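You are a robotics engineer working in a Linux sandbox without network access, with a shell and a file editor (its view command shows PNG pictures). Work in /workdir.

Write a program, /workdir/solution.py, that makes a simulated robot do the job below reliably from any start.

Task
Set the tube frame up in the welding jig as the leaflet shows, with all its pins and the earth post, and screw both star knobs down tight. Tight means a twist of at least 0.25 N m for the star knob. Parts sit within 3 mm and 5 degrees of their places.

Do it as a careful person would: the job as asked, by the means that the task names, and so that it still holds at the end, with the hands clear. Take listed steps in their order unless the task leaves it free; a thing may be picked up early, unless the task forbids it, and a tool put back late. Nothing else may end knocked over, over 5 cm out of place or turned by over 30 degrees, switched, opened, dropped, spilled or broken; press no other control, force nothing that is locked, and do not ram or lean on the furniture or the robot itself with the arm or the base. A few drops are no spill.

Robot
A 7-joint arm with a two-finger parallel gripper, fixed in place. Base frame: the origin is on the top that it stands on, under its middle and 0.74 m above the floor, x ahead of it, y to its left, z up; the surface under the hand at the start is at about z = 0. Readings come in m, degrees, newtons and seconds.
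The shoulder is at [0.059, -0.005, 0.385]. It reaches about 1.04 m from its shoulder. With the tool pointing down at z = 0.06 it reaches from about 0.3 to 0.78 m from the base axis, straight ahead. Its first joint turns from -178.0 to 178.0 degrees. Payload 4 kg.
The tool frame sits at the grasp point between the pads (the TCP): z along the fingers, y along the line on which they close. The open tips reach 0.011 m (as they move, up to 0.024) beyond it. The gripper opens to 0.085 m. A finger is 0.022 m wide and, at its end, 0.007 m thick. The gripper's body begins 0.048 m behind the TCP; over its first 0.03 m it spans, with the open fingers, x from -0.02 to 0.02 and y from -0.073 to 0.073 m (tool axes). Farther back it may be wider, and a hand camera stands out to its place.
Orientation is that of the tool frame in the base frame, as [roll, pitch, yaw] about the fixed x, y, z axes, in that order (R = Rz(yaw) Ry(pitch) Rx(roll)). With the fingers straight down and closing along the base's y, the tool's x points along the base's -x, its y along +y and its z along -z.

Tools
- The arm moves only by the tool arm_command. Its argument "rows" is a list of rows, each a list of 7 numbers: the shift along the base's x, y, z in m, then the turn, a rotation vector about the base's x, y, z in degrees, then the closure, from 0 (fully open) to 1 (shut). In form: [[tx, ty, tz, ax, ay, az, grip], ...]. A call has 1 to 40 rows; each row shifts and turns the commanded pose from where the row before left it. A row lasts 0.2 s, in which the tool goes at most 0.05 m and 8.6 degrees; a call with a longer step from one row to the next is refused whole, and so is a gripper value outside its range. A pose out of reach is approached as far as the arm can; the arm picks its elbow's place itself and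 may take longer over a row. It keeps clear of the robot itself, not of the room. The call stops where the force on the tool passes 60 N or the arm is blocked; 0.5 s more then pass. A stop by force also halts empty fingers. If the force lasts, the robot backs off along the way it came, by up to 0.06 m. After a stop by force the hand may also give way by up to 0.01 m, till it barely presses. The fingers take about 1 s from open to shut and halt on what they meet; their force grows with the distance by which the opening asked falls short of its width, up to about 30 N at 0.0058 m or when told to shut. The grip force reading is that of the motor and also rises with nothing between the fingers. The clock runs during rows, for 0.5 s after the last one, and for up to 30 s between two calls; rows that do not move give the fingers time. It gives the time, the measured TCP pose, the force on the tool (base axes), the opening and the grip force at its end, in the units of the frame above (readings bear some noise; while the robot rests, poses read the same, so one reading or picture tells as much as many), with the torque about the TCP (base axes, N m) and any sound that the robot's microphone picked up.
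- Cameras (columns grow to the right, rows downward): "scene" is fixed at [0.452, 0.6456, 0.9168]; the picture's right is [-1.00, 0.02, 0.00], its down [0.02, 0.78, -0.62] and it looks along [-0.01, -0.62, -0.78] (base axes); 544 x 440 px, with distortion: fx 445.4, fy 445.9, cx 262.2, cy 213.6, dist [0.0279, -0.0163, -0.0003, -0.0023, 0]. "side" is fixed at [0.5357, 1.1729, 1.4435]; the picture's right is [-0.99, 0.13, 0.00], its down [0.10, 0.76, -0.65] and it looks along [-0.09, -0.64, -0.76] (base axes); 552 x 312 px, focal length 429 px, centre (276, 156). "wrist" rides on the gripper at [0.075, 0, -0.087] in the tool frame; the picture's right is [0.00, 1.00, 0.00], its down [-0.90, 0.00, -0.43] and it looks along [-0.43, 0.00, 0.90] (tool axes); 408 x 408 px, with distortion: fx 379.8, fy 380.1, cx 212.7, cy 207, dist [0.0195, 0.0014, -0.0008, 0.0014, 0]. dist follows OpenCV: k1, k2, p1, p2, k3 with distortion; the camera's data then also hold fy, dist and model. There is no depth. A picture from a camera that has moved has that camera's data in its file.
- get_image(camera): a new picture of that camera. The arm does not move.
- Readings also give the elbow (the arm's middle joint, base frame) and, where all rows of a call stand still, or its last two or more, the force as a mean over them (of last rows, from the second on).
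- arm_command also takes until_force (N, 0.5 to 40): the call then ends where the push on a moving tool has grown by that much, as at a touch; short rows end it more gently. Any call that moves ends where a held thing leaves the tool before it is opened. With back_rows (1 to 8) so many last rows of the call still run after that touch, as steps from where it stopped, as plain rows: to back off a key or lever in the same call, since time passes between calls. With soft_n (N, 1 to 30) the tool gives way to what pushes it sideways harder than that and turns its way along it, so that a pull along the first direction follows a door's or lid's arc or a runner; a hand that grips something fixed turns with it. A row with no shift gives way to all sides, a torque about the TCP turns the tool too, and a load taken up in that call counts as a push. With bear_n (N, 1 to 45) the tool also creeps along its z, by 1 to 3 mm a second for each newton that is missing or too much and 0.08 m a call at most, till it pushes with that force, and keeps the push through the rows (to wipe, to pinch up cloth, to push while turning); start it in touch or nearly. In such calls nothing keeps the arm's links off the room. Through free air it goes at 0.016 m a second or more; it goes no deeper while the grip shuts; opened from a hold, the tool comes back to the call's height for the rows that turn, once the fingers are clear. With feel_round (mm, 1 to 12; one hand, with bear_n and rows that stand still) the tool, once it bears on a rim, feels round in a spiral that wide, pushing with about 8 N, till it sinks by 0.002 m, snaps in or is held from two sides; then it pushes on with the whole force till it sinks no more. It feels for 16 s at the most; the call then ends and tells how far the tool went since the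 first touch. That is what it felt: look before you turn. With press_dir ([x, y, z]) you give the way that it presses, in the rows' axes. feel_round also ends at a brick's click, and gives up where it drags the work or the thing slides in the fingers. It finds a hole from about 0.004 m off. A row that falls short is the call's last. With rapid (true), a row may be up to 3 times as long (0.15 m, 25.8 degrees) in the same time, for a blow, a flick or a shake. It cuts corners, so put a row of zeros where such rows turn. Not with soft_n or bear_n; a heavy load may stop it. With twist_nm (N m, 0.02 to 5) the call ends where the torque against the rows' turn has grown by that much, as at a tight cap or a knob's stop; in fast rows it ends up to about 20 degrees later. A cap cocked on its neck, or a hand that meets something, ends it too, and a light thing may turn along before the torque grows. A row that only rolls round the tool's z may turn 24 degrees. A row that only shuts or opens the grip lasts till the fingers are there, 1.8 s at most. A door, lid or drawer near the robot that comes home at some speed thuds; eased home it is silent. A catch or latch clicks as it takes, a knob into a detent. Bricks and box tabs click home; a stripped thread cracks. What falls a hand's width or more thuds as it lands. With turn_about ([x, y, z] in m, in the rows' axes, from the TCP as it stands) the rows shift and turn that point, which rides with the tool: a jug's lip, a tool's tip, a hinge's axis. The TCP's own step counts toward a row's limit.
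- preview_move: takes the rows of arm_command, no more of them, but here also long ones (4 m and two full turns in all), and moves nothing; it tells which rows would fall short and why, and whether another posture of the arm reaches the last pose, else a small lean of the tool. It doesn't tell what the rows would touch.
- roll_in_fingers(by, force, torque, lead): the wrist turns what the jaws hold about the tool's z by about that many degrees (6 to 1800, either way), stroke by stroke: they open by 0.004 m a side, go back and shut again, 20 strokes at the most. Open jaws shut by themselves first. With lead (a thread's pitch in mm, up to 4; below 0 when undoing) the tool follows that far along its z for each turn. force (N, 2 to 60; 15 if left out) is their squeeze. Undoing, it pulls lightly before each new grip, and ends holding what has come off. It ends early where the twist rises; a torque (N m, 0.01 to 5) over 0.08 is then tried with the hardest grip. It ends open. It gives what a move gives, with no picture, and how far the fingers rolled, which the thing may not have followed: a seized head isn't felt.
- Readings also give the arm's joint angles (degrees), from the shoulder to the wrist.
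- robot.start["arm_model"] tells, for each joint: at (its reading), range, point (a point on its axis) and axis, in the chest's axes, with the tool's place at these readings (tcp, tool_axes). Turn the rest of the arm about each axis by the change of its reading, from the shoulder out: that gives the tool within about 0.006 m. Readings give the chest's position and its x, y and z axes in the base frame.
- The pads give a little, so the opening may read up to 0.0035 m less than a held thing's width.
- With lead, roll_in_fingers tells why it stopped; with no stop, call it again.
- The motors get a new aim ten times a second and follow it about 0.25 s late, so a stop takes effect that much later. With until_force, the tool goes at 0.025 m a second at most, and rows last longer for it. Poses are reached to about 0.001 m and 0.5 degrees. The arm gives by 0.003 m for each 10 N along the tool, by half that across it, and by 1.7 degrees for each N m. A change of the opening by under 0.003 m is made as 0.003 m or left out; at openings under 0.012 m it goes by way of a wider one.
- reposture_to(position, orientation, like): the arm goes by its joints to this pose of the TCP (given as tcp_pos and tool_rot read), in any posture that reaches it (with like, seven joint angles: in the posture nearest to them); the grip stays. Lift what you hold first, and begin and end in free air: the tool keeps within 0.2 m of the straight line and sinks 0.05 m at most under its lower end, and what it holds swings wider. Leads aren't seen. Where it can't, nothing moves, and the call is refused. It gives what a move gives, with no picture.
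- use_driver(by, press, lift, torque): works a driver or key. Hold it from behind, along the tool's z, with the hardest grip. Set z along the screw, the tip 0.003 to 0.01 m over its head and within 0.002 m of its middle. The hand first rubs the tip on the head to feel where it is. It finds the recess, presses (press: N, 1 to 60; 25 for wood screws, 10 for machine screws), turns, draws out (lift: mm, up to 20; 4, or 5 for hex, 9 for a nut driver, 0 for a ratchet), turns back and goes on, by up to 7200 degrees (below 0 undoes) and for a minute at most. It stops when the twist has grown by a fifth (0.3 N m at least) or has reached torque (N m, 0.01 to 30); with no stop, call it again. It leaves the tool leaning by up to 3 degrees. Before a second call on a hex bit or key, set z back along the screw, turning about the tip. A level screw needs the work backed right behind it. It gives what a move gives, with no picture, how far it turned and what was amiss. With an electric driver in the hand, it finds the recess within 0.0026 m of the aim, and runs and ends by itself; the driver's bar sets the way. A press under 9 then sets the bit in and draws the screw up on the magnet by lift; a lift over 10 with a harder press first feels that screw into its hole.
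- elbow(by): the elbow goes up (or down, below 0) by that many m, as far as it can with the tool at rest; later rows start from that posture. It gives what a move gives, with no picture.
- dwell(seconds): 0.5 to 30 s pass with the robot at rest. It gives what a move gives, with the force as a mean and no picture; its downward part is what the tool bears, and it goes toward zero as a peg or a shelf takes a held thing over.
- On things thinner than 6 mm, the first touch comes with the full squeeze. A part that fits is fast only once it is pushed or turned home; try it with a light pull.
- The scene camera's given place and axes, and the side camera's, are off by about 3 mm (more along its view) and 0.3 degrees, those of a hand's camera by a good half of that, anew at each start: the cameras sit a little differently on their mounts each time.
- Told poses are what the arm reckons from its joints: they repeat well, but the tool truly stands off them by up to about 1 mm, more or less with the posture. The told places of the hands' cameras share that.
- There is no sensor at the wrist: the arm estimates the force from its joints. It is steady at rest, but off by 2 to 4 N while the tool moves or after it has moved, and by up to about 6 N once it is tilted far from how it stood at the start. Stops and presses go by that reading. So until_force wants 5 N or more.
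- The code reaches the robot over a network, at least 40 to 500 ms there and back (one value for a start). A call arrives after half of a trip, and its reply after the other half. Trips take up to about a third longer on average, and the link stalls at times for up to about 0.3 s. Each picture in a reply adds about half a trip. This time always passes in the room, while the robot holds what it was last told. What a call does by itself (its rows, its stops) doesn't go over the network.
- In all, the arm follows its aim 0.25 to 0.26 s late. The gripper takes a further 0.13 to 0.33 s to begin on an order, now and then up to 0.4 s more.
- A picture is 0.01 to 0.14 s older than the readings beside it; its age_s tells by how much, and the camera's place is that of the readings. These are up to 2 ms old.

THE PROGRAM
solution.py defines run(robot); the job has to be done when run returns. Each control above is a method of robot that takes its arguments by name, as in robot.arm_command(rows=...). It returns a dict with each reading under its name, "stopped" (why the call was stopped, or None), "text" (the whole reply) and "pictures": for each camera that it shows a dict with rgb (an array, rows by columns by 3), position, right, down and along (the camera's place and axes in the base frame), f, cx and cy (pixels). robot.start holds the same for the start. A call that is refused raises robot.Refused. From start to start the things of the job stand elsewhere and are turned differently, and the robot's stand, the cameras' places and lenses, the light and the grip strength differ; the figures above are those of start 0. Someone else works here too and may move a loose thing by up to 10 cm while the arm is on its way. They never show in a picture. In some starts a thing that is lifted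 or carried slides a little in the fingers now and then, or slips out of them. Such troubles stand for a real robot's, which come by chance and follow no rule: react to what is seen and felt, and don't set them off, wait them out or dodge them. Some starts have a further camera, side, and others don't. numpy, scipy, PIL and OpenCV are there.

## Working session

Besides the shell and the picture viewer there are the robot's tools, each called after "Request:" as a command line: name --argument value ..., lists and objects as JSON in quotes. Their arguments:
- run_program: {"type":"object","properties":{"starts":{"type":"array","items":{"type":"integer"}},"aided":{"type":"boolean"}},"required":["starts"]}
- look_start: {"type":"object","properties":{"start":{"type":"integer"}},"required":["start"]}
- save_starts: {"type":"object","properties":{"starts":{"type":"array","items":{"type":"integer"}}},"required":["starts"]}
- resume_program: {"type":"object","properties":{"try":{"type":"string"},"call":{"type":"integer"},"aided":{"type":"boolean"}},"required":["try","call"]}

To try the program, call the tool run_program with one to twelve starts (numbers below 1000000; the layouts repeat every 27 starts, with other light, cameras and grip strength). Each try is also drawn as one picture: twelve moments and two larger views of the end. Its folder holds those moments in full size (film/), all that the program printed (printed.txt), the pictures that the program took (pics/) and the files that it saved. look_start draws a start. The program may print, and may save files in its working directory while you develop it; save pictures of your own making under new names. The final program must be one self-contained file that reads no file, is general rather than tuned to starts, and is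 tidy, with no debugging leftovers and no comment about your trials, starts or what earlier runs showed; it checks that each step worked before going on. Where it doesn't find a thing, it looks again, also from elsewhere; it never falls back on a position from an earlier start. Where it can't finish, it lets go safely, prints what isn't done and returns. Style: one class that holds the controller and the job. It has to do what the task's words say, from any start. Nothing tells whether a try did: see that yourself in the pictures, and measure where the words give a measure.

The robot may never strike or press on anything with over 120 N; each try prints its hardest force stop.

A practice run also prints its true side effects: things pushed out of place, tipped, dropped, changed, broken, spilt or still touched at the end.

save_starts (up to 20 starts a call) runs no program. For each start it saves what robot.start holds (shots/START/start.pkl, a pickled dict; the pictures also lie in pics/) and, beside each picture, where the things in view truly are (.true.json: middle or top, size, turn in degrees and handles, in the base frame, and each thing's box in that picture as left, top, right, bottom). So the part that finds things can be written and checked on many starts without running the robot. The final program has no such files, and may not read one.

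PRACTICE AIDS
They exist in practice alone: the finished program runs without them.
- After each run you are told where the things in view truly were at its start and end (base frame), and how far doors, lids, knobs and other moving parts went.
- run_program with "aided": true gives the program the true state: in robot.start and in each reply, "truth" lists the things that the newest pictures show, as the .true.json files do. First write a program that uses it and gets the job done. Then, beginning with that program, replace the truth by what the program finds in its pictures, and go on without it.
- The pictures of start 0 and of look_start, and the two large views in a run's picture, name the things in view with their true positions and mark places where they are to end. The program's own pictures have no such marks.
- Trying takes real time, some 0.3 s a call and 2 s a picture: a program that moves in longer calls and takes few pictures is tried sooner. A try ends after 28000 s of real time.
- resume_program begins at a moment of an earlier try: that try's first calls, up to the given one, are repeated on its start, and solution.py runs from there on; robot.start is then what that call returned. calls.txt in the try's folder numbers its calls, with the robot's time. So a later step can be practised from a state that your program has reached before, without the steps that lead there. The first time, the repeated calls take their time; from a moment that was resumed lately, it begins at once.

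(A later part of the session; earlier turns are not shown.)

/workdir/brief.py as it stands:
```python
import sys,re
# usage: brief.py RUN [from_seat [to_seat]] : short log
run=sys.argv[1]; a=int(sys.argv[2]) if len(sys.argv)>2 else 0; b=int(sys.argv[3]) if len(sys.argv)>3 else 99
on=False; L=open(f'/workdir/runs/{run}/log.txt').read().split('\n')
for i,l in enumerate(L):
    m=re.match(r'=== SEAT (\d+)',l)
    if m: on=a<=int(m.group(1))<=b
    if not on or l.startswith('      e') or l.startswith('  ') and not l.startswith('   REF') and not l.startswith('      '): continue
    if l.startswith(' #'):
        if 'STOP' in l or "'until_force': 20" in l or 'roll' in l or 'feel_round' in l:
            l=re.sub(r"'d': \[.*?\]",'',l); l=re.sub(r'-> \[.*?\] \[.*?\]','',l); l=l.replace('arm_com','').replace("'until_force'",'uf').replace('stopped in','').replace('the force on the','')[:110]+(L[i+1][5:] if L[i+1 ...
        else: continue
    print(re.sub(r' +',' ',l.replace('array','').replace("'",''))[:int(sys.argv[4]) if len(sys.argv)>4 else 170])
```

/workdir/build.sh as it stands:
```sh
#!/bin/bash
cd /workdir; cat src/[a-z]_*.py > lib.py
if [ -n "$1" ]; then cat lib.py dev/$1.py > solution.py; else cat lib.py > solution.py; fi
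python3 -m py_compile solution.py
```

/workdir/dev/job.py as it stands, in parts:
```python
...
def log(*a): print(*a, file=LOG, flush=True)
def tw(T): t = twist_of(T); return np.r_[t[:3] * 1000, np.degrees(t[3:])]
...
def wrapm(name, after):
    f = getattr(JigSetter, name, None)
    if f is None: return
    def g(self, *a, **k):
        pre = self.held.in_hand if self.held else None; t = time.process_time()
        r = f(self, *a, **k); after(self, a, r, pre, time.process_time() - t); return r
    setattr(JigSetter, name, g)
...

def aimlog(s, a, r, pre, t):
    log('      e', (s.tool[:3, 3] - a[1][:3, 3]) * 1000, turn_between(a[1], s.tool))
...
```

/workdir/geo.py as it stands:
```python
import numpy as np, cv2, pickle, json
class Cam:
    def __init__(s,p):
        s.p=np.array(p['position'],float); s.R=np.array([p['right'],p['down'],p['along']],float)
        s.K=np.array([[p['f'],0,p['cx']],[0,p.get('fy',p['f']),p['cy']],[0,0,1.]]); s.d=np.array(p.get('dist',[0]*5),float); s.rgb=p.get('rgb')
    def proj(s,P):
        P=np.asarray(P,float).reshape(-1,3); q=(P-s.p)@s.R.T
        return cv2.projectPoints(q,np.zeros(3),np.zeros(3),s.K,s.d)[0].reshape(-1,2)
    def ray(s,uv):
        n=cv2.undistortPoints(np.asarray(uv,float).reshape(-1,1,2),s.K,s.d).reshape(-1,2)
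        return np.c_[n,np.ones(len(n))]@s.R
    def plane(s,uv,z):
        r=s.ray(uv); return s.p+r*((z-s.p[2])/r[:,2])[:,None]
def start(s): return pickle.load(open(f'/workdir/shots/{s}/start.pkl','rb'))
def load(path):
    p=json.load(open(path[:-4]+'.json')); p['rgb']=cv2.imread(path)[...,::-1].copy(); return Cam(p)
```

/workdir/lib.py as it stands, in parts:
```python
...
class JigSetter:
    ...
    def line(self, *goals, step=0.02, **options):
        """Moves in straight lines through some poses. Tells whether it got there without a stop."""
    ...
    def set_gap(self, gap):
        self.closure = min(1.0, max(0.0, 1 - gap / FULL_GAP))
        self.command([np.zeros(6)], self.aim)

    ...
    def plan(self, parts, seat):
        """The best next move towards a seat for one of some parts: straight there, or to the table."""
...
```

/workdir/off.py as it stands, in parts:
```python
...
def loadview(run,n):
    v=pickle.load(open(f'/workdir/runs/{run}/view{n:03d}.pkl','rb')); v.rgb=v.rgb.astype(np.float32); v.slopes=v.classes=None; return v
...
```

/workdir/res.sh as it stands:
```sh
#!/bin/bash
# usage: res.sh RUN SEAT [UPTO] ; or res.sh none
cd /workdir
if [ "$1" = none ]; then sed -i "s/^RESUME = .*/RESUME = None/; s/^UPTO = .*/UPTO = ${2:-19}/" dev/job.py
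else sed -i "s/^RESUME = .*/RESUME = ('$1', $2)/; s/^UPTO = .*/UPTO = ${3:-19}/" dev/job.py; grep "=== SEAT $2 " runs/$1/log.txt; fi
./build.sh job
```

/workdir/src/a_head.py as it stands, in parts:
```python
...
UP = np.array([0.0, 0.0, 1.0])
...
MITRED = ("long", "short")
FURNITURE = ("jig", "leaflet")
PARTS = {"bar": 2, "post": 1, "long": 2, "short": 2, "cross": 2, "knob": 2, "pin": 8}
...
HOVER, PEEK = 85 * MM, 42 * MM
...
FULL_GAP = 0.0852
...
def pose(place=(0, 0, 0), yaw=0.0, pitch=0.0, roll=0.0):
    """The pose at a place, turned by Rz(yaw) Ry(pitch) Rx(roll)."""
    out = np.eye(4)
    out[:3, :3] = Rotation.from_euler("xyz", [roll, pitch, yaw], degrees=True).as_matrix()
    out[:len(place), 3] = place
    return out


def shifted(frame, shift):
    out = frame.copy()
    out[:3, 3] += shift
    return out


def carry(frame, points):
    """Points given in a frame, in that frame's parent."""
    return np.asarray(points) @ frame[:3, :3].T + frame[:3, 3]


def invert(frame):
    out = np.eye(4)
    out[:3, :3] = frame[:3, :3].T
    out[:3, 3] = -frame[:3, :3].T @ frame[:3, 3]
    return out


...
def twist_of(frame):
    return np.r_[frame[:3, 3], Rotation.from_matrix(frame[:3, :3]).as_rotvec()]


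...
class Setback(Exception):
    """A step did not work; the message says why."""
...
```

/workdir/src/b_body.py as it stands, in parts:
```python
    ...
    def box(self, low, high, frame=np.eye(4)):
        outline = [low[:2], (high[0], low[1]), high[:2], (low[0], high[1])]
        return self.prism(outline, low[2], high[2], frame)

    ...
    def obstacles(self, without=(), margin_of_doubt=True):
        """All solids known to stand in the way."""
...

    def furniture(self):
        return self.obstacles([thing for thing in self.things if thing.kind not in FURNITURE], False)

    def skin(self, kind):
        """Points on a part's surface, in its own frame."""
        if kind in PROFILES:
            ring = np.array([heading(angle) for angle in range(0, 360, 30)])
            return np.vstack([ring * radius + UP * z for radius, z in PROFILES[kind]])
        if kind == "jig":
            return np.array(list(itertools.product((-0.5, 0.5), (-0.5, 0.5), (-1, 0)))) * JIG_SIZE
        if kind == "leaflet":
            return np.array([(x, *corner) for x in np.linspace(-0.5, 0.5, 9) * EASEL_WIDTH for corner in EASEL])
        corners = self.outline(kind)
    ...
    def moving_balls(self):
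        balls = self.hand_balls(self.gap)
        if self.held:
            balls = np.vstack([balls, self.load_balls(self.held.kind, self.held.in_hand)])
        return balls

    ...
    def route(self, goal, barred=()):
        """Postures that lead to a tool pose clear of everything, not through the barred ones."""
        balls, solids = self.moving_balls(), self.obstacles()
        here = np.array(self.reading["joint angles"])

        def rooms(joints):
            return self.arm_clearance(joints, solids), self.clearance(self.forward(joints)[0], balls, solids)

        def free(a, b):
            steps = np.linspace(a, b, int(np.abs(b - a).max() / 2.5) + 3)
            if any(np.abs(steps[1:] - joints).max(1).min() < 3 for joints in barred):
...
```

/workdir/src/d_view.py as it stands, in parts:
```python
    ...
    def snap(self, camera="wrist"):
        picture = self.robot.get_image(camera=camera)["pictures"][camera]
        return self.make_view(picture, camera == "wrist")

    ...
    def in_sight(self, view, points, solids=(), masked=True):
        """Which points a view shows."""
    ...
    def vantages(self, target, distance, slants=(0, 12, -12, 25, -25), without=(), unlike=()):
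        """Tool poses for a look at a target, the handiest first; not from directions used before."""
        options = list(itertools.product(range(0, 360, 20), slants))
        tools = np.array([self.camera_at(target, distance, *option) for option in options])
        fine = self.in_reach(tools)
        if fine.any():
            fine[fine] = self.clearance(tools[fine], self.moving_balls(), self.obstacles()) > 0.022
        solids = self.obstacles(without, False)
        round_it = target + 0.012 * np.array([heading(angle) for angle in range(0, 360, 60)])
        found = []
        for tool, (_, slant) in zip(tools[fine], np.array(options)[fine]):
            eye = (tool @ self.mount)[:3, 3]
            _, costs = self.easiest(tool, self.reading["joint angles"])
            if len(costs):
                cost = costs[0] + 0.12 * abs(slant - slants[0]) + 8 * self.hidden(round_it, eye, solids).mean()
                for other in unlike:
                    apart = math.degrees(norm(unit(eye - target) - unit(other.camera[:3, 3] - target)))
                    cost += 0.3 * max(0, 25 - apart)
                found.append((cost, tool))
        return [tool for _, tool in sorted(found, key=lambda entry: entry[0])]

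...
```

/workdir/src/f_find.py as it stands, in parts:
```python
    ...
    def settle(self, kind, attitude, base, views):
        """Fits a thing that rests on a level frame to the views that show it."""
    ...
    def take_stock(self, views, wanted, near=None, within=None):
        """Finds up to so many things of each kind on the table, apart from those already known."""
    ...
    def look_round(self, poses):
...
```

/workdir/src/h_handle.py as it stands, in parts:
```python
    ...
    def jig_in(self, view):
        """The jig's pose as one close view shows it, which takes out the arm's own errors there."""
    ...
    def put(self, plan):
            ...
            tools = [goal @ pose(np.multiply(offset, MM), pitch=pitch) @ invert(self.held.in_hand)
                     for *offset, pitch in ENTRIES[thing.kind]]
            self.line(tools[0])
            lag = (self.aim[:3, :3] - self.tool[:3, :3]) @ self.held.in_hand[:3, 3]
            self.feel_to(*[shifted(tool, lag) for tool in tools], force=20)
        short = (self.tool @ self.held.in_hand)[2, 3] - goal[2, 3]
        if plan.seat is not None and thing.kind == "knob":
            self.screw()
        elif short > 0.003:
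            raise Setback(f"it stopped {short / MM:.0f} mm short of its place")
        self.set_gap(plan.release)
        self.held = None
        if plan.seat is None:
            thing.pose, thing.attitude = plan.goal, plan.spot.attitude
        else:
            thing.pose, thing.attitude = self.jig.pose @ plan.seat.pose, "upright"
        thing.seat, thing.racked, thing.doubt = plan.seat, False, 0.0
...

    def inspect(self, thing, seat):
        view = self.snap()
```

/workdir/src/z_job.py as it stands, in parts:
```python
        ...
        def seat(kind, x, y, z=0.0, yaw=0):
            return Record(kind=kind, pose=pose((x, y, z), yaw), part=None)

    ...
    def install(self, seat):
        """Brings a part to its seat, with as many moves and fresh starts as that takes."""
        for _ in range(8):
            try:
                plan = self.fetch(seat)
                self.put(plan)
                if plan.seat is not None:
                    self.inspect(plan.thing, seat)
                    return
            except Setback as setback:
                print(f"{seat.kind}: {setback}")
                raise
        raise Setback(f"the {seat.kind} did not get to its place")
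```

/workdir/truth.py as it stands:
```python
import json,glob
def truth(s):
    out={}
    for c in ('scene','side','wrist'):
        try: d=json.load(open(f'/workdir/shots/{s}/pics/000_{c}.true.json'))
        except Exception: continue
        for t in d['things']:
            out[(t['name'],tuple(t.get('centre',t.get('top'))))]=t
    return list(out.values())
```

View /workdir/v/a.png

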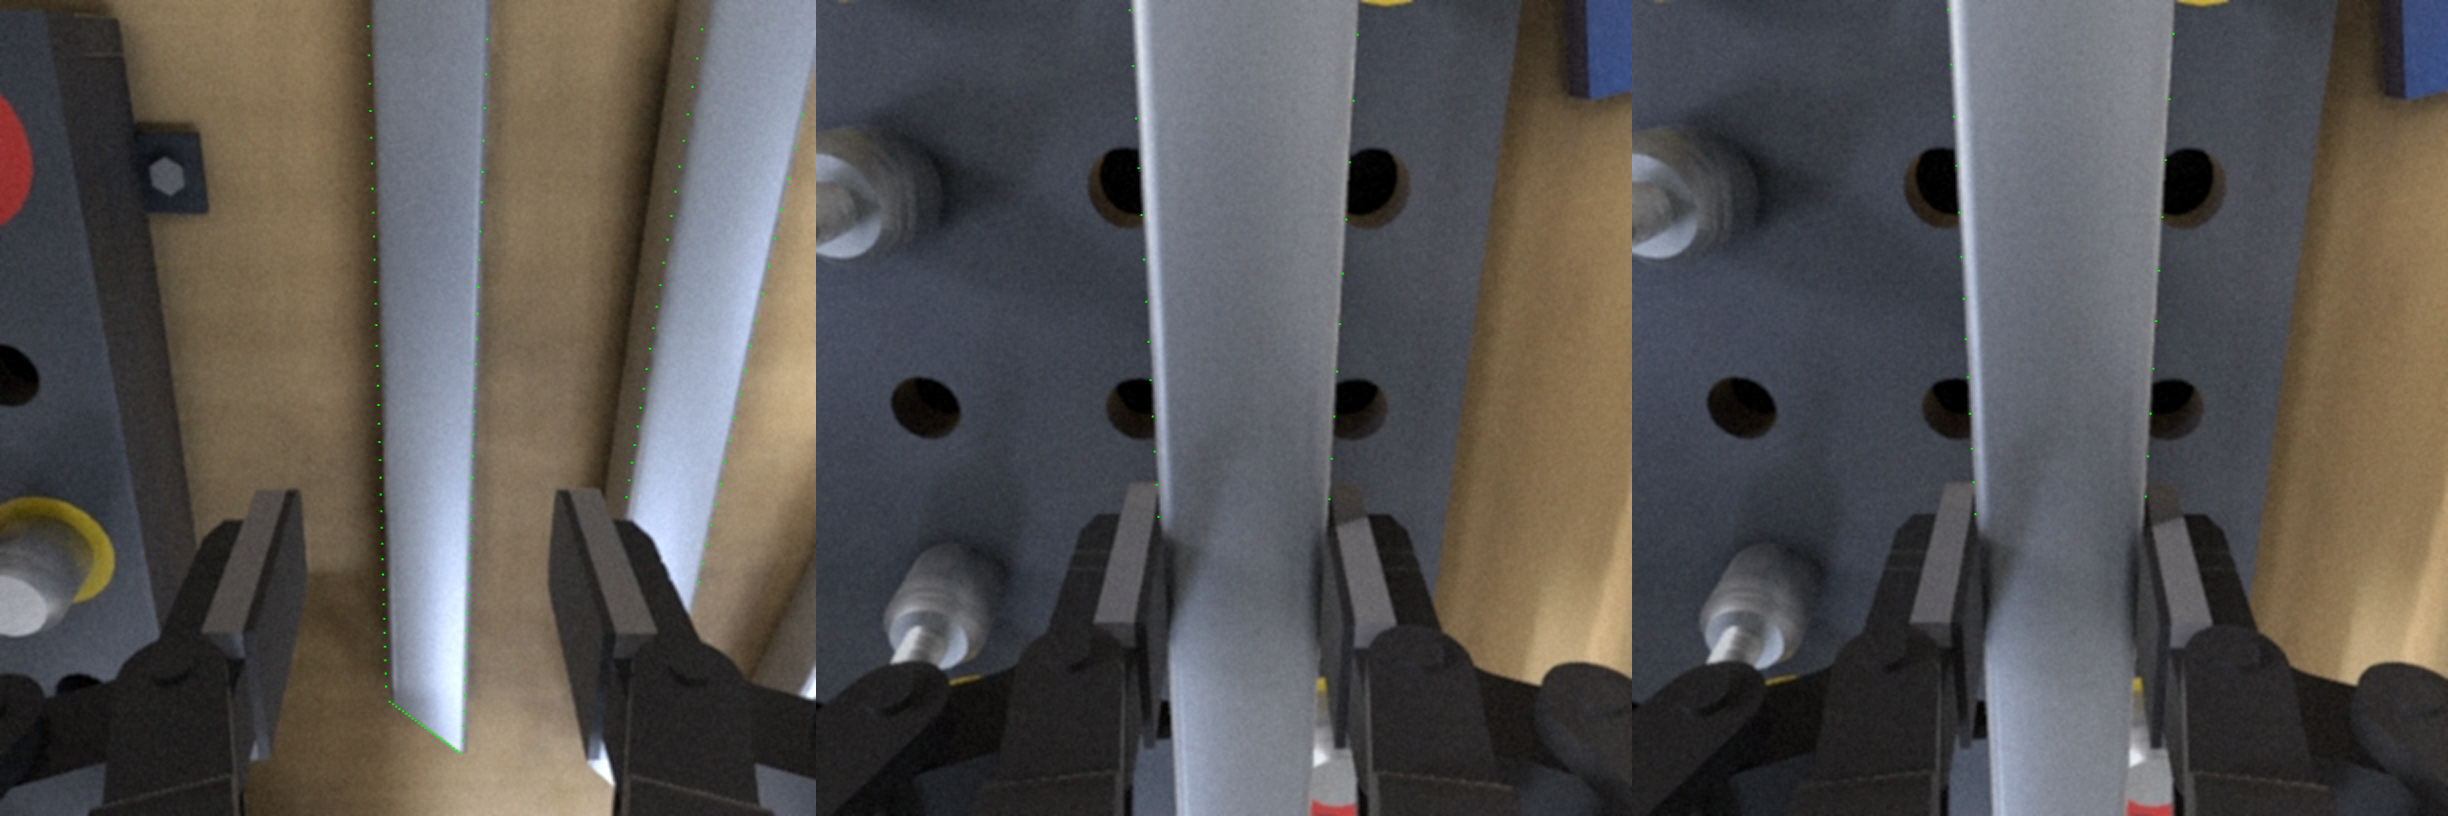

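```bash
cd /workdir && python3 - <<'EOF'
p='src/b_body.py'; s=open(p).read()
s=s.replace('''    def furniture(self):
        return self.obstacles([thing for thing in self.things if thing.kind not in FURNITURE], False)
''','''    def furniture(self):
        """The solids that stay where they are."""
        return self.obstacles([thing for thing in self.things if self.is_loose(thing)], False)

    @staticmethod
    def is_loose(thing):
        return thing.kind not in FURNITURE and thing.seat is None

    def airspace(self):
        """The obstacles, and a layer over the table for things that someone may have moved."""
        return np.vstack([self.obstacles(), [self.box((-2, -2, -1), (2, 2, self.level + 0.045))]])
''')
s=s.replace("balls, solids = self.moving_balls(), self.obstacles()","balls, solids = self.moving_balls(), self.airspace()")
open(p,'w').write(s)
p='src/a_head.py'; s=open(p).read()
s=s.replace('FURNITURE = ("jig", "leaflet")','FURNITURE = ("jig", "leaflet", "unseen")')
open(p,'w').write(s)
p='src/d_view.py'; s=open(p).read()
s=s.replace("self.moving_balls(), self.obstacles()) > 0.022","self.moving_balls(), self.airspace()) > 0.022")
open(p,'w').write(s)
p='src/f_find.py'; s=open(p).read()
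s+='''
    def missing(self, counts):
        """How many things of each kind are not accounted for."""
        known = [thing.kind for thing in self.things] + [self.held.kind] * bool(self.held)
        return {kind: count - known.count(kind) for kind, count in counts.items() if count > known.count(kind)}

    def review(self, views):
        """Replaces what is known of the loose things in full view by what the views show."""
        solids = self.furniture()

        def shown(thing):
            top = carry(thing.pose, self.skin(thing.kind)) * (1, 1, 0) + UP * (self.level + 0.025)
            return any(self.in_sight(view, top, solids).all() for view in views)

        self.things = [thing for thing in self.things if not (self.is_loose(thing) and shown(thing))]
        for counts in ({"rack": 1}, PARTS):
            self.things += self.take_stock(views, self.missing(counts))

    def look_again(self, place):
        """Looks down on a place from two directions and updates what is known of the things there."""
        target, views = np.array([*place[:2], self.level + 0.02]), []
        for distance in (0.44, 0.36, 0.3):
            if len(views) < 2:
                views += self.look_round([self.vantages(target, distance, without=self.things, unlike=views)])
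        self.review(views)
        return views
'''
open(p,'w').write(s)
p='src/h_handle.py'; s=open(p).read()
i=s.index("    def inspect")
s=s[:i]+'''    def inspect(self, thing):
        """Looks whether a part lies in its seat. If not, it counts as loose again."""
        seat, thing.seat = thing.seat, None
        views = [self.snap()]
        if thing.kind == "long":
            views = self.look_round([self.vantages(thing.pose[:3, 3], 0.36, without=self.things)]) or views
        jig = self.jig_in(views[0])
        seen = self.settle(thing.kind, "upright", jig @ seat.pose, views)
        off = twist_of(invert(jig @ seat.pose) @ seen.pose)
        thing.pose, thing.score = self.jig.pose @ invert(jig) @ seen.pose, seen.score
        thing.seat = seat
        return True

    def recover(self):
        """Frees the hand after a setback and looks at what has become of the things round it."""
        place = self.tool[:3, 3]
        if self.held and self.gap > 0.005:
            raise Setback("still holding")
        self.held = None
        self.set_gap(max(self.gap, 0.03))
        if place[2] < self.level + 0.11:
            self.line(shifted(self.aim, UP * HOVER))
        self.set_gap(FULL_GAP)
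        self.look_again(place)
'''
s=s.replace("elif short > 0.003:","elif short > 0.006:")
open(p,'w').write(s)
p='src/z_job.py'; s=open(p).read()
i=s.index("                if plan.seat is not None:")
s=s[:i]+'''                if plan.seat is not None and self.inspect(plan.thing):
                    return
            except Setback as setback:
                print(f"{seat.kind}: {setback}")
                self.recover()
        raise Setback(f"the {seat.kind} did not get to its place")
'''
open(p,'w').write(s)
p='dev/job.py'; s=open(p).read()
s=s.replace('''def aimlog''','''wrapm('inspect', lambda s, a, r, pre, t: log('INSPECT', r, a[0].kind, tw(invert(s.jig.pose @ (a[0].seat.pose if a[0].seat else np.eye(4))) @ a[0].pose)[[0, 1, 5]], 'score %.2f' % a[0].score))
wrapm('review', lambda s, a, r, pre, t: log('REVIEW %.1fs' % t, 'missing', s.missing({**PARTS, 'rack': 1})))
_print = print
def print(*a, **k):
    if k: _print(*a, **k)
    else: log('SAID', *a); _print(*a)
def aimlog''')
open(p,'w').write(s)
EOF
./res.sh none 19
```

```text
(no output)
```

Request:
run_program --starts '[24,3,9]'

```text
start 24: the program ran to its end; ended at 202 s after 95 calls; force stops 0; side effects: none; picture: runs/015_start24/film.png
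truly, at the start (base frame, m): short mitred tube middle [0.2, -0.229, 0.013], turned -10.0 degrees; long mitred tube middle [0.314, -0.099, 0.013], turned 1.0 degrees; cross tube middle [0.373, -0.284, 0.013], turned 0.0 degrees; clamp bar middle [0.416, 0.301, 0.006], turned -76.0 degrees; short mitred tube middle [0.2, -0.302, 0.013], turned 8.0 degrees; long mitred tube middle [0.287, -0.167, 0.013], turned -1.0 degrees; cross tube middle [0.549, -0.254, 0.013], turned -122.0 degrees; clamp bar middle [0.387, 0.437, 0.006], turned -168.0 degrees; stop pin middle [0.175, 0.689, 0.02], turned -89.0 degrees; stop pin middle [0.604, 0.513, 0.02], turned 154.0 degrees; stop pin middle [0.592, 0.388, 0.02], turned 168.0 degrees; stop pin middle [0.314, 0.615, 0.02], turned 42.0 degrees; stop pin middle [0.486, 0.528, 0.02], turned -42.0 degrees; stop pin middle [0.517, 0.341, 0.02], turned -60.0 degrees; stop pin middle [0.167, 0.45, 0.02], turned 175.0 degrees; stop pin middle [0.247, 0.344, 0.02], turned -135.0 degrees
truly, at the end (base frame, m): short mitred tube middle [0.2, -0.229, 0.013], turned -10.0 degrees; long mitred tube middle [0.314, -0.099, 0.013], turned 1.0 degrees; cross tube middle [0.373, -0.284, 0.013], turned 0.0 degrees; clamp bar middle [0.416, 0.301, 0.006], turned -76.0 degrees; short mitred tube middle [0.2, -0.302, 0.013], turned 8.0 degrees; long mitred tube middle [0.287, -0.167, 0.013], turned -1.0 degrees; cross tube middle [0.549, -0.254, 0.013], turned -122.0 degrees; clamp bar middle [0.387, 0.437, 0.006], turned -168.0 degrees; stop pin middle [0.175, 0.689, 0.02], turned -89.0 degrees; stop pin middle [0.604, 0.513, 0.02], turned 154.0 degrees; stop pin middle [0.592, 0.388, 0.02], turned 168.0 degrees; stop pin middle [0.39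, 0.617, 0.012], turned 90.0 degrees; stop pin middle [0.37, 0.05, 0.042], turned -72.0 degrees; stop pin middle [0.517, 0.341, 0.02], turned -60.0 degrees; stop pin middle [0.17, 0.05, 0.042], turned 130.0 degrees; stop pin middle [0.17, 0.25, 0.042], turned -135.0 degrees
pin: it is not between the fingers
FAILED at seat 3 AttributeError: 'NoneType' object has no attribute 'kind'
real 253 calls 95

start 3: the program ran to its end; ended at 188 s after 86 calls; force stops 0; side effects: none; picture: runs/015_start3/film.png
truly, at the start (base frame, m): short mitred tube middle [0.109, -0.35, 0.013], turned -35.0 degrees; long mitred tube middle [0.214, -0.27, 0.013], turned -42.0 degrees; cross tube middle [0.167, -0.519, 0.013], turned -154.0 degrees; clamp bar middle [0.553, 0.057, 0.006], turned -49.0 degrees; short mitred tube middle [0.034, -0.464, 0.013], turned -163.0 degrees; long mitred tube middle [0.212, -0.358, 0.013], turned -42.0 degrees; cross tube middle [0.224, -0.599, 0.013], turned 73.0 degrees; clamp bar middle [0.639, 0.079, 0.006], turned -41.0 degrees; stop pin middle [0.655, -0.029, 0.02], turned -61.0 degrees; stop pin middle [0.37, 0.231, 0.02], turned 147.0 degrees; stop pin middle [0.512, 0.172, 0.02], turned -174.0 degrees; stop pin middle [0.845, 0.011, 0.02], turned -123.0 degrees; stop pin middle [0.804, 0.047, 0.02], turned -72.0 degrees; stop pin middle [0.575, 0.362, 0.02], turned 8.0 degrees; stop pin middle [0.754, 0.194, 0.02], turned -180.0 degrees; stop pin middle [0.367, 0.164, 0.02], turned -18.0 degrees
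truly, at the end (base frame, m): short mitred tube middle [0.109, -0.35, 0.013], turned -35.0 degrees; long mitred tube middle [0.214, -0.27, 0.013], turned -42.0 degrees; cross tube middle [0.167, -0.519, 0.013], turned -154.0 degrees; clamp bar middle [0.553, 0.057, 0.006], turned -49.0 degrees; short mitred tube middle [0.034, -0.464, 0.013], turned -163.0 degrees; long mitred tube middle [0.212, -0.358, 0.013], turned -42.0 degrees; cross tube middle [0.224, -0.599, 0.013], turned 73.0 degrees; clamp bar middle [0.639, 0.079, 0.006], turned -41.0 degrees; stop pin middle [0.368, 0.057, 0.042], turned -46.0 degrees; stop pin middle [0.437, 0.259, 0.012], turned 114.0 degrees; stop pin middle [0.367, -0.226, 0.042], turned 141.0 degrees; stop pin middle [0.845, 0.011, 0.02], turned -123.0 degrees; stop pin middle [0.804, 0.047, 0.02], turned -72.0 degrees; stop pin middle [0.575, 0.362, 0.02], turned 8.0 degrees; stop pin middle [0.754, 0.194, 0.02], turned -180.0 degrees; stop pin middle [0.226, -0.085, 0.042], turned -77.0 degrees
pin: it is not between the fingers
FAILED at seat 3 AttributeError: 'NoneType' object has no attribute 'kind'
real 246 calls 86

start 9: the program ran to its end; ended at 151 s after 60 calls; force stops 0; side effects: none; picture: runs/015_start9/film.png
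truly, at the start (base frame, m): short mitred tube middle [0.559, -0.285, 0.013], turned -29.0 degrees; long mitred tube middle [0.307, -0.099, 0.013], turned -2.0 degrees; cross tube middle [0.36, -0.297, 0.013], turned -100.0 degrees; clamp bar middle [0.354, 0.372, 0.006], turned 1.0 degrees; short mitred tube middle [0.168, -0.257, 0.013], turned -160.0 degrees; long mitred tube middle [0.36, -0.154, 0.013], turned -1.0 degrees; cross tube middle [0.161, -0.39, 0.013], turned -171.0 degrees; clamp bar middle [0.532, 0.506, 0.006], turned 83.0 degrees; stop pin middle [0.234, 0.424, 0.02], turned 47.0 degrees; stop pin middle [0.4, 0.605, 0.02], turned 26.0 degrees; stop pin middle [0.334, 0.442, 0.02], turned 6.0 degrees; stop pin middle [0.137, 0.586, 0.02], turned -128.0 degrees; stop pin middle [0.368, 0.668, 0.02], turned -18.0 degrees; stop pin middle [0.224, 0.361, 0.02], turned 109.0 degrees; stop pin middle [0.462, 0.422, 0.02], turned 16.0 degrees; stop pin middle [0.06, 0.331, 0.02], turned 3.0 degrees
truly, at the end (base frame, m): short mitred tube middle [0.559, -0.285, 0.013], turned -29.0 degrees; long mitred tube middle [0.307, -0.099, 0.013], turned -2.0 degrees; cross tube middle [0.36, -0.297, 0.013], turned -100.0 degrees; clamp bar middle [0.354, 0.372, 0.006], turned 1.0 degrees; short mitred tube middle [0.168, -0.257, 0.013], turned -160.0 degrees; long mitred tube middle [0.36, -0.154, 0.013], turned -1.0 degrees; cross tube middle [0.161, -0.39, 0.013], turned -171.0 degrees; clamp bar middle [0.532, 0.506, 0.006], turned 83.0 degrees; stop pin middle [0.254, 0.422, 0.012], turned 74.0 degrees; stop pin middle [0.4, 0.605, 0.02], turned 26.0 degrees; stop pin middle [0.334, 0.442, 0.02], turned 6.0 degrees; stop pin middle [0.137, 0.586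, 0.02], turned -128.0 degrees; stop pin middle [0.368, 0.668, 0.02], turned -18.0 degrees; stop pin middle [0.17, 0.05, 0.042], turned 80.0 degrees; stop pin middle [0.462, 0.422, 0.02], turned 16.0 degrees; stop pin middle [0.06, 0.331, 0.02], turned 3.0 degrees
pin: it is not between the fingers
FAILED at seat 1 AttributeError: 'NoneType' object has no attribute 'kind'
real 189 calls 60
```

```bash
cd /workdir && sed -i 's/known = \[thing.kind for thing in self.things\] + \[self.held.kind\] \* bool(self.held)/known = [thing.kind for thing in self.things + [self.held] if thing]/' src/f_find.py && for r in 015_start24 015_start3 015_start9; do grep -B14 "^SAID" runs/$r/log.txt | grep -v '^      e' | sed -E "s/ +/ /g; s/array//g" | cut -c1-190; echo; done; python3 brief.py 015_start24 | grep -E "HOLD|uf|INSP"; python3 brief.py 015_start3 | grep -E "HOLD|uf|INSP"
```

```text
=== SEAT 3 pin [-100. 100. -18.] call 80
PLAN 2.2s ('pin', 'upright', ([312.31, 615.34, 0.43]), 'seat', 'cost 1.0', 'tilt', 0, 0, 'open 42', 'hand', ([ 0. , -0. , 44.41]), 1)
 #81 t178 arm_com {'d': [0.0, 0.0, 0.0, 0.0, 0.0, 0.0, 0.51]} -> [368. 50.1 151.3] [-179.8 -0.3 15.3] F [ 1.1 -0.4 -0.9] gap 42.2 
 #82 t180 repostu {} -> [466.6 324.4 137. ] [-179.9 0.1 45. ] F [ 0.3 -2. -0.6] gap 42.2 q [38 46 -1 90 1 44 6] 
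 #83 t183 repostu {} -> [312.1 615.6 129.6] [-179.9 0.2 75.3] F [ 1.2 -1.6 -0.3] gap 42.2 q [67 64 -1 50 1 66 7] 
 #84 image
RELOC 0.2s True pin upright [313.19 614.95 0.43] yaw -0.0 score 1.44
 #85 t184 arm_com {'d': [0.88, -0.39, -25.0, 0.0, -0.0, 0.0, 0.51]} -> [313. 615. 104.8] [-179.9 0.1 75.2] F [ 0.5 -0.7 0.9] gap 42.2 
 #86 t188 arm_com {'until_force': 8, 'd': [0.0, 0.0, -60.0, 0.0, 0.0, 0.0, 0.51]} -> [313.1 614.9 44.3] [-179.9 0.1 75.2] F [ 1.4 -1.1 1.2] gap 42.2 
 #87 t189 arm_com {'d': [0.0, 0.0, 0.0, 0.0, 0.0, 0.0, 1.0]} -> [313.1 614.9 44.4] [-179.9 0.1 75.2] F [ 1.5 -1.1 1.1] gap 0.0 
SAID pin: it is not between the fingers
--
 ~~~~~~~~~~~~~~~^^^^^^^
 File "solution.py", line 1185, in look_again
 self.review(views)
 ~~~~~~~~~~~^^^^^^^
 File "solution.py", line 1573, in g
 r = f(self, *a, **k); after(self, a, r, pre, time.process_time() - t); return r
 File "solution.py", line 1177, in review
 self.things += self.take_stock(views, self.missing(counts))
 ~~~~~~~~~~~~^^^^^^^^
 File "solution.py", line 1164, in missing
 known = [thing.kind for thing in self.things] + [self.held.kind] * bool(self.held)
 ^^^^^^^^^^^^^^
AttributeError: 'NoneType' object has no attribute 'kind'

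SAID FAILED at seat 3 AttributeError: 'NoneType' object has no attribute 'kind'
SAID real 253 calls 95

=== SEAT 3 pin [-100. 100. -18.] call 70
PLAN 1.1s ('pin', 'upright', ([369.83, 231.16, -0.58]), 'seat', 'cost 1.0', 'tilt', 0, 0, 'open 42', 'hand', ([ 0. , -0. , 44.41]), 1)
 #71 t162 arm_com {'d': [0.0, 0.0, 0.0, 0.0, 0.0, 0.0, 0.51]} -> [ 366.8 -225.8 149.2] [-179.8 -0.2 -29.9] F [-0.1 1.1 -3. ] gap 41.6 
 #72 t164 repostu {} -> [443.6 2.3 139. ] [180. -0.1 0.2] F [-0.2 -0.7 -1.5] gap 41.6 q [ 0 35 0 118 0 27 0] 
 #73 t167 repostu {} -> [370. 231.3 128.5] [180. -0.2 30. ] F [ 1.2 -0.7 -1. ] gap 41.6 q [ 36 37 -1 118 1 25 -8] 
 #74 image
RELOC 0.2s True pin upright [369.5 231.43 -0.58] yaw -0.0 score 1.37
 #75 t168 arm_com {'d': [-0.33, 0.26, -25.0, 0.0, -0.0, -0.0, 0.51]} -> [369.4 231. 103.7] [180. -0.2 29.9] F [ 0.7 0. -1.3] gap 41.6 
 #76 t172 arm_com {'until_force': 8, 'd': [0.0, 0.0, -60.0, 0.0, 0.0, 0.0, 0.51]} -> [369. 231.1 43.3] [180. -0.1 29.9] F [ 0.9 -0.4 1. ] gap 41.6 
 #77 t173 arm_com {'d': [0.0, 0.0, 0.0, 0.0, 0.0, 0.0, 1.0]} -> [369. 231.1 43.4] [180. -0.2 29.9] F [ 0.9 -0.3 1.2] gap 0.0 
SAID pin: it is not between the fingers
--
 ~~~~~~~~~~~~~~~^^^^^^^
 File "solution.py", line 1185, in look_again
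 self.review(views)
 ~~~~~~~~~~~^^^^^^^
 File "solution.py", line 1573, in g
 r = f(self, *a, **k); after(self, a, r, pre, time.process_time() - t); return r
 File "solution.py", line 1177, in review
 self.things += self.take_stock(views, self.missing(counts))
 ~~~~~~~~~~~~^^^^^^^^
 File "solution.py", line 1164, in missing
 known = [thing.kind for thing in self.things] + [self.held.kind] * bool(self.held)
 ^^^^^^^^^^^^^^
AttributeError: 'NoneType' object has no attribute 'kind'

SAID FAILED at seat 3 AttributeError: 'NoneType' object has no attribute 'kind'
SAID real 246 calls 86

 #47 t128 arm_com {'d': [0.0, 0.0, 0.0, 0.0, 0.0, 0.0, 0.51]} -> [175. 52.6 152.6] [179.9 23.7 30.1] F [-0.3 0.8 -0.5] gap 41.5 
 #48 t130 repostu {} -> [319.2 151.3 200.2] [-179.9 0.1 37.4] F [ 0.1 -0.1 1.7] gap 41.5 q [ 30 20 0 130 0 30 8] 
 #49 t132 repostu {} -> [233.6 425. 129.5] [180. 0. 74.8] F [-0.9 0. 0.6] gap 41.5 q [ 67 42 -1 104 1 35 6] 
 #50 image
RELOC 0.2s True pin upright [233.84 424.9 0.04] yaw -0.0 score 1.39
 #51 t134 arm_com {'d': [-0.15, 0.07, -25.0, 0.0, -0.0, 0.0, 0.51]} -> [233.8 424.9 104.2] [180. 0. 74.8] F [-1.3 0.1 2.6] gap 41.5 
 #52 t137 arm_com {'until_force': 8, 'd': [0.0, 0.0, -60.0, 0.0, 0.0, 0.0, 0.51]} -> [233.6 424.7 44.4] [180. 0. 74.8] F [-0.6 1.2 1.7] gap 41.5 
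 #53 t138 arm_com {'d': [0.0, 0.0, 0.0, 0.0, 0.0, 0.0, 1.0]} -> [233.5 424.5 44.4] [-179.9 0. 74.8] F [-0.6 1. 1.7] gap 23.5 
 #54 t140 arm_com {'d': [-0.0, -0.0, 85.0, 0.0, 0.0, 0.0, 1.0]} -> [233.7 424.2 120.8] [180. 0. 74.7] F [-0.2 0.6 0.9] gap 0.0 STOP stopped in row 6: the held thing left the tool; the comman
SAID pin: it is not between the fingers
--
 ~~~~~~~~~~~~~~~^^^^^^^
 File "solution.py", line 1185, in look_again
 self.review(views)
 ~~~~~~~~~~~^^^^^^^
 File "solution.py", line 1573, in g
 r = f(self, *a, **k); after(self, a, r, pre, time.process_time() - t); return r
 File "solution.py", line 1177, in review
 self.things += self.take_stock(views, self.missing(counts))
 ~~~~~~~~~~~~^^^^^^^^
 File "solution.py", line 1164, in missing
 known = [thing.kind for thing in self.things] + [self.held.kind] * bool(self.held)
 ^^^^^^^^^^^^^^
AttributeError: 'NoneType' object has no attribute 'kind'

SAID FAILED at seat 1 AttributeError: 'NoneType' object has no attribute 'kind'
SAID real 189 calls 60

HOLD [ 0.14 -0.02 -0.23 0.02 -0.09 -0.01] like 0.47
 #44 t119 {uf: 20, } F [0.3 0.6 2.2] gap 23.6 e [ 0.13 -0.08 1.2 ] [-0.09 0.17 0.08]
INSPECT True pin [ 0.21 -0.2 -0. ] score 0.47
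HOLD [-0.34 0.07 -0.01 0.02 -0.18 0. ] like 0.55
 #60 t142 {uf: 20, } F [ 1.4 -2.3 2.5] gap 23.9 e [ 0.16 -0.24 0.91] [-0.28 -0.08 -0.11]
INSPECT True pin [-0.22 0.04 -0. ] score 0.60
HOLD [ 1.02 0.11 0.2 0. -0.31 0. ] like 0.55
 #77 t171 {uf: 20, } F [ 0.1 -0.8 2.6] gap 23.9 e [-0.09 -0.25 0.88] [ 0.22 -0.03 0.18]
INSPECT True pin [ 0.19 0.23 -0. ] score 0.63
HOLD [-0.37 0.01 0.19 -0.01 -0.38 0. ] like 0.52
 #36 t104 {uf: 20, } F [-0.5 0.1 3.2] gap 24.0 e [-0.36 0.11 0.98] [-0.02 -0.01 0.11]
INSPECT True pin [-0.12 -0.08 0. ] score 0.58
HOLD [-0.06 -0.12 -0.02 -0.02 -0.12 0. ] like 0.52
 #52 t131 {uf: 20, } F [-0.6 0. 2.8] gap 23.5 e [-0.39 -0.02 1.16] [-0.15 0.08 0.17]
INSPECT True pin [-0.25 -0.18 -0. ] score 0.57
HOLD [-0.16 -0.07 0.13 -0.02 -0.44 -0. ] like 0.59
 #67 t156 {uf: 20, } F [0.3 2. 3.2] gap 23.5 e [ 0.01 -0.18 1.43] [ 0.26 -0.1 0.12]
INSPECT True pin [ 0.22 -0.08 -0. ] score 0.64
```

```bash
cd /workdir && ls runs/015_start24/film runs/015_start24/pics | tr '\n' ' '; tail -16 runs/015_start24/calls.txt | cut -c1-200; python3 - <<'EOF'
from off import *
a=[cv2.resize(loadview(r,n).rgb[...,::-1].astype(np.uint8),(330,330)) for r,n in (('015_start24',84),('015_start24',92),('015_start3',74),('015_start3',83)) if glob.glob(f'runs/{r}/view{n:03d}.pkl')]
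cv2.imwrite('v/a.png',np.hstack(a)); print(len(a), sorted(glob.glob('runs/015_start24/view*'))[-3:], sorted(glob.glob('runs/015_start3/view*'))[-3:])
EOF
```

```text
runs/015_start24/film: 00_0s.png 01_16s.png 02_34s.png 03_45s.png 04_60s.png 05_96s.png 06_108s.png 07_129s.png 08_145s.png 09_161s.png 10_190s.png 11_202s.png  runs/015_start24/pics: 000_scene.json 000_scene.png 000_side.json 000_side.png 000_wrist.json 000_wrist.png 004_wrist.json 004_wrist.png 007_wrist.json 007_wrist.png 010_wrist.json 010_wrist.png 012_wrist.json 012_wrist.png 016_wrist.json 016_wrist.png 018_wrist.json 018_wrist.png 027_wrist.json 027_wrist.png 035_wrist.json 035_wrist.png 038_wrist.json 038_wrist.png 041_wrist.json 041_wrist.png 047_wrist.json 047_wrist.png 057_wrist.json 057_wrist.png 063_wrist.json 063_wrist.png 067_wrist.json 067_wrist.png 076_wrist.json 076_wrist.png 082_wrist.json 082_wrist.png 087_wrist.json 087_wrist.png 096_wrist.json 096_wrist.png 102_wrist.json 102_wrist.png 107_wrist.json 107_wrist.png 116_wrist.json 116_wrist.png 120_wrist.json 120_wrist.png 80 174.3 s get_image
81 177.7 s arm_command
82 180.3 s reposture_to
83 183.0 s reposture_to
84 183.1 s get_image
85 184.5 s arm_command
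86 187.6 s arm_command
87 189.0 s arm_command
88 190.3 s arm_command
89 192.1 s arm_command
90 193.8 s arm_command
91 196.1 s reposture_to
92 196.1 s get_image
93 198.9 s reposture_to
94 201.7 s reposture_to
95 201.7 s get_image
4 ['runs/015_start24/view084.pkl', 'runs/015_start24/view092.pkl', 'runs/015_start24/view095.pkl'] ['runs/015_start3/view074.pkl', 'runs/015_start3/view083.pkl', 'runs/015_start3/view086.pkl']
```

View /workdir/v/a.png

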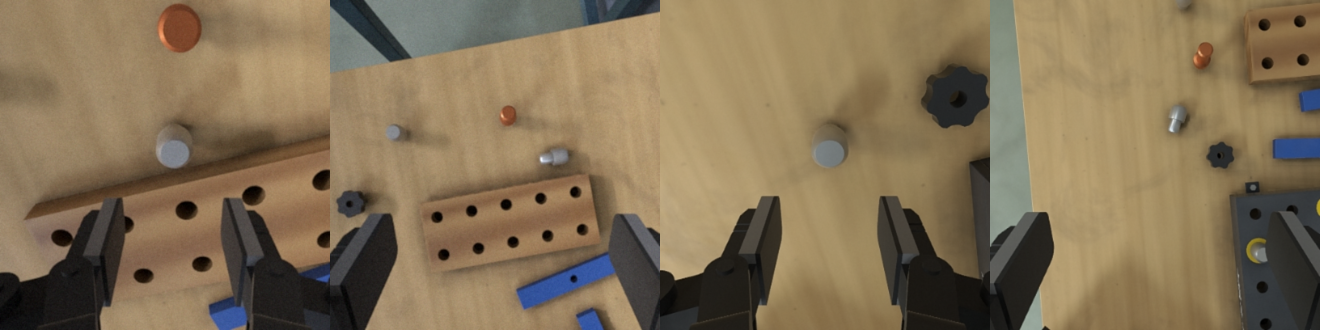

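```bash
cd /workdir && cat > dev/exp1.py <<'EOF'


def run(robot):
    ims = []
    def shot(): ims.append(cv2.resize(np.asarray(robot.get_image(camera='wrist')['pictures']['wrist']['rgb'])[..., ::-1].astype(np.uint8), (230, 230)))
    shot()
    for i in range(4):
        robot.arm_command(rows=[[0, 0, -0.005, 0, 0, 0, 0.505]] * 3 + [[0] * 6 + [0.505]], until_force=8); shot()
    robot.arm_command(rows=[[0] * 6 + [1]]); shot()
    cv2.imwrite('/workdir/v/a.png', np.hstack(ims))
EOF
./build.sh exp1
```

```text
(no output)
```

Request:
resume_program --try "015_start24" --call 85

```text
start 24: the program ran to its end; ended at 192 s after 11 calls; force stops 0; side effects: none; picture: runs/016_start24/film.png
truly, at the start (base frame, m): short mitred tube middle [0.2, -0.229, 0.013], turned -10.0 degrees; long mitred tube middle [0.314, -0.099, 0.013], turned 1.0 degrees; cross tube middle [0.373, -0.284, 0.013], turned 0.0 degrees; clamp bar middle [0.416, 0.301, 0.006], turned -76.0 degrees; short mitred tube middle [0.2, -0.302, 0.013], turned 8.0 degrees; long mitred tube middle [0.287, -0.167, 0.013], turned -1.0 degrees; cross tube middle [0.549, -0.254, 0.013], turned -122.0 degrees; clamp bar middle [0.387, 0.437, 0.006], turned -168.0 degrees; stop pin middle [0.175, 0.689, 0.02], turned -89.0 degrees; stop pin middle [0.604, 0.513, 0.02], turned 154.0 degrees; stop pin middle [0.592, 0.388, 0.02], turned 168.0 degrees; stop pin middle [0.314, 0.615, 0.02], turned 42.0 degrees; stop pin middle [0.486, 0.528, 0.02], turned -42.0 degrees; stop pin middle [0.517, 0.341, 0.02], turned -60.0 degrees; stop pin middle [0.167, 0.45, 0.02], turned 175.0 degrees; stop pin middle [0.247, 0.344, 0.02], turned -135.0 degrees
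truly, at the end (base frame, m): short mitred tube middle [0.2, -0.229, 0.013], turned -10.0 degrees; long mitred tube middle [0.314, -0.099, 0.013], turned 1.0 degrees; cross tube middle [0.373, -0.284, 0.013], turned 0.0 degrees; clamp bar middle [0.416, 0.301, 0.006], turned -76.0 degrees; short mitred tube middle [0.2, -0.302, 0.013], turned 8.0 degrees; long mitred tube middle [0.287, -0.167, 0.013], turned -1.0 degrees; cross tube middle [0.549, -0.254, 0.013], turned -122.0 degrees; clamp bar middle [0.387, 0.437, 0.006], turned -168.0 degrees; stop pin middle [0.175, 0.689, 0.02], turned -89.0 degrees; stop pin middle [0.604, 0.513, 0.02], turned 154.0 degrees; stop pin middle [0.592, 0.388, 0.02], turned 168.0 degrees; stop pin middle [0.39, 0.617, 0.012], turned 90.0 degrees; stop pin middle [0.37, 0.05, 0.042], turned -72.0 degrees; stop pin middle [0.517, 0.341, 0.02], turned -60.0 degrees; stop pin middle [0.17, 0.05, 0.042], turned 130.0 degrees; stop pin middle [0.17, 0.25, 0.042], turned -135.0 degrees
```

View /workdir/v/a.png

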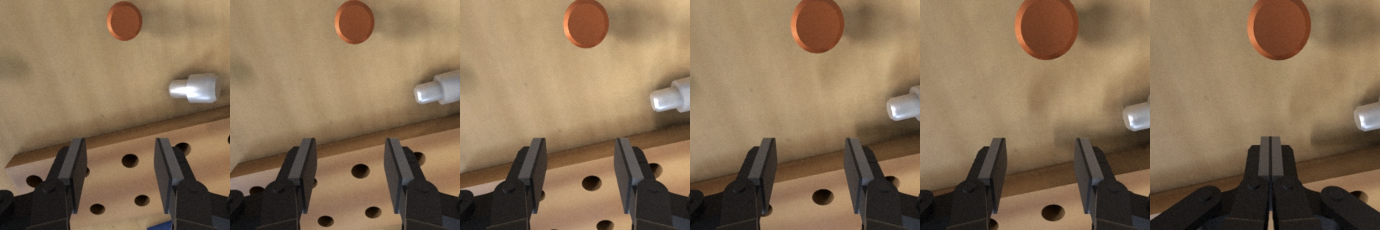

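```bash
cd /workdir; ./res.sh none 19
```

```text
(no output)
```

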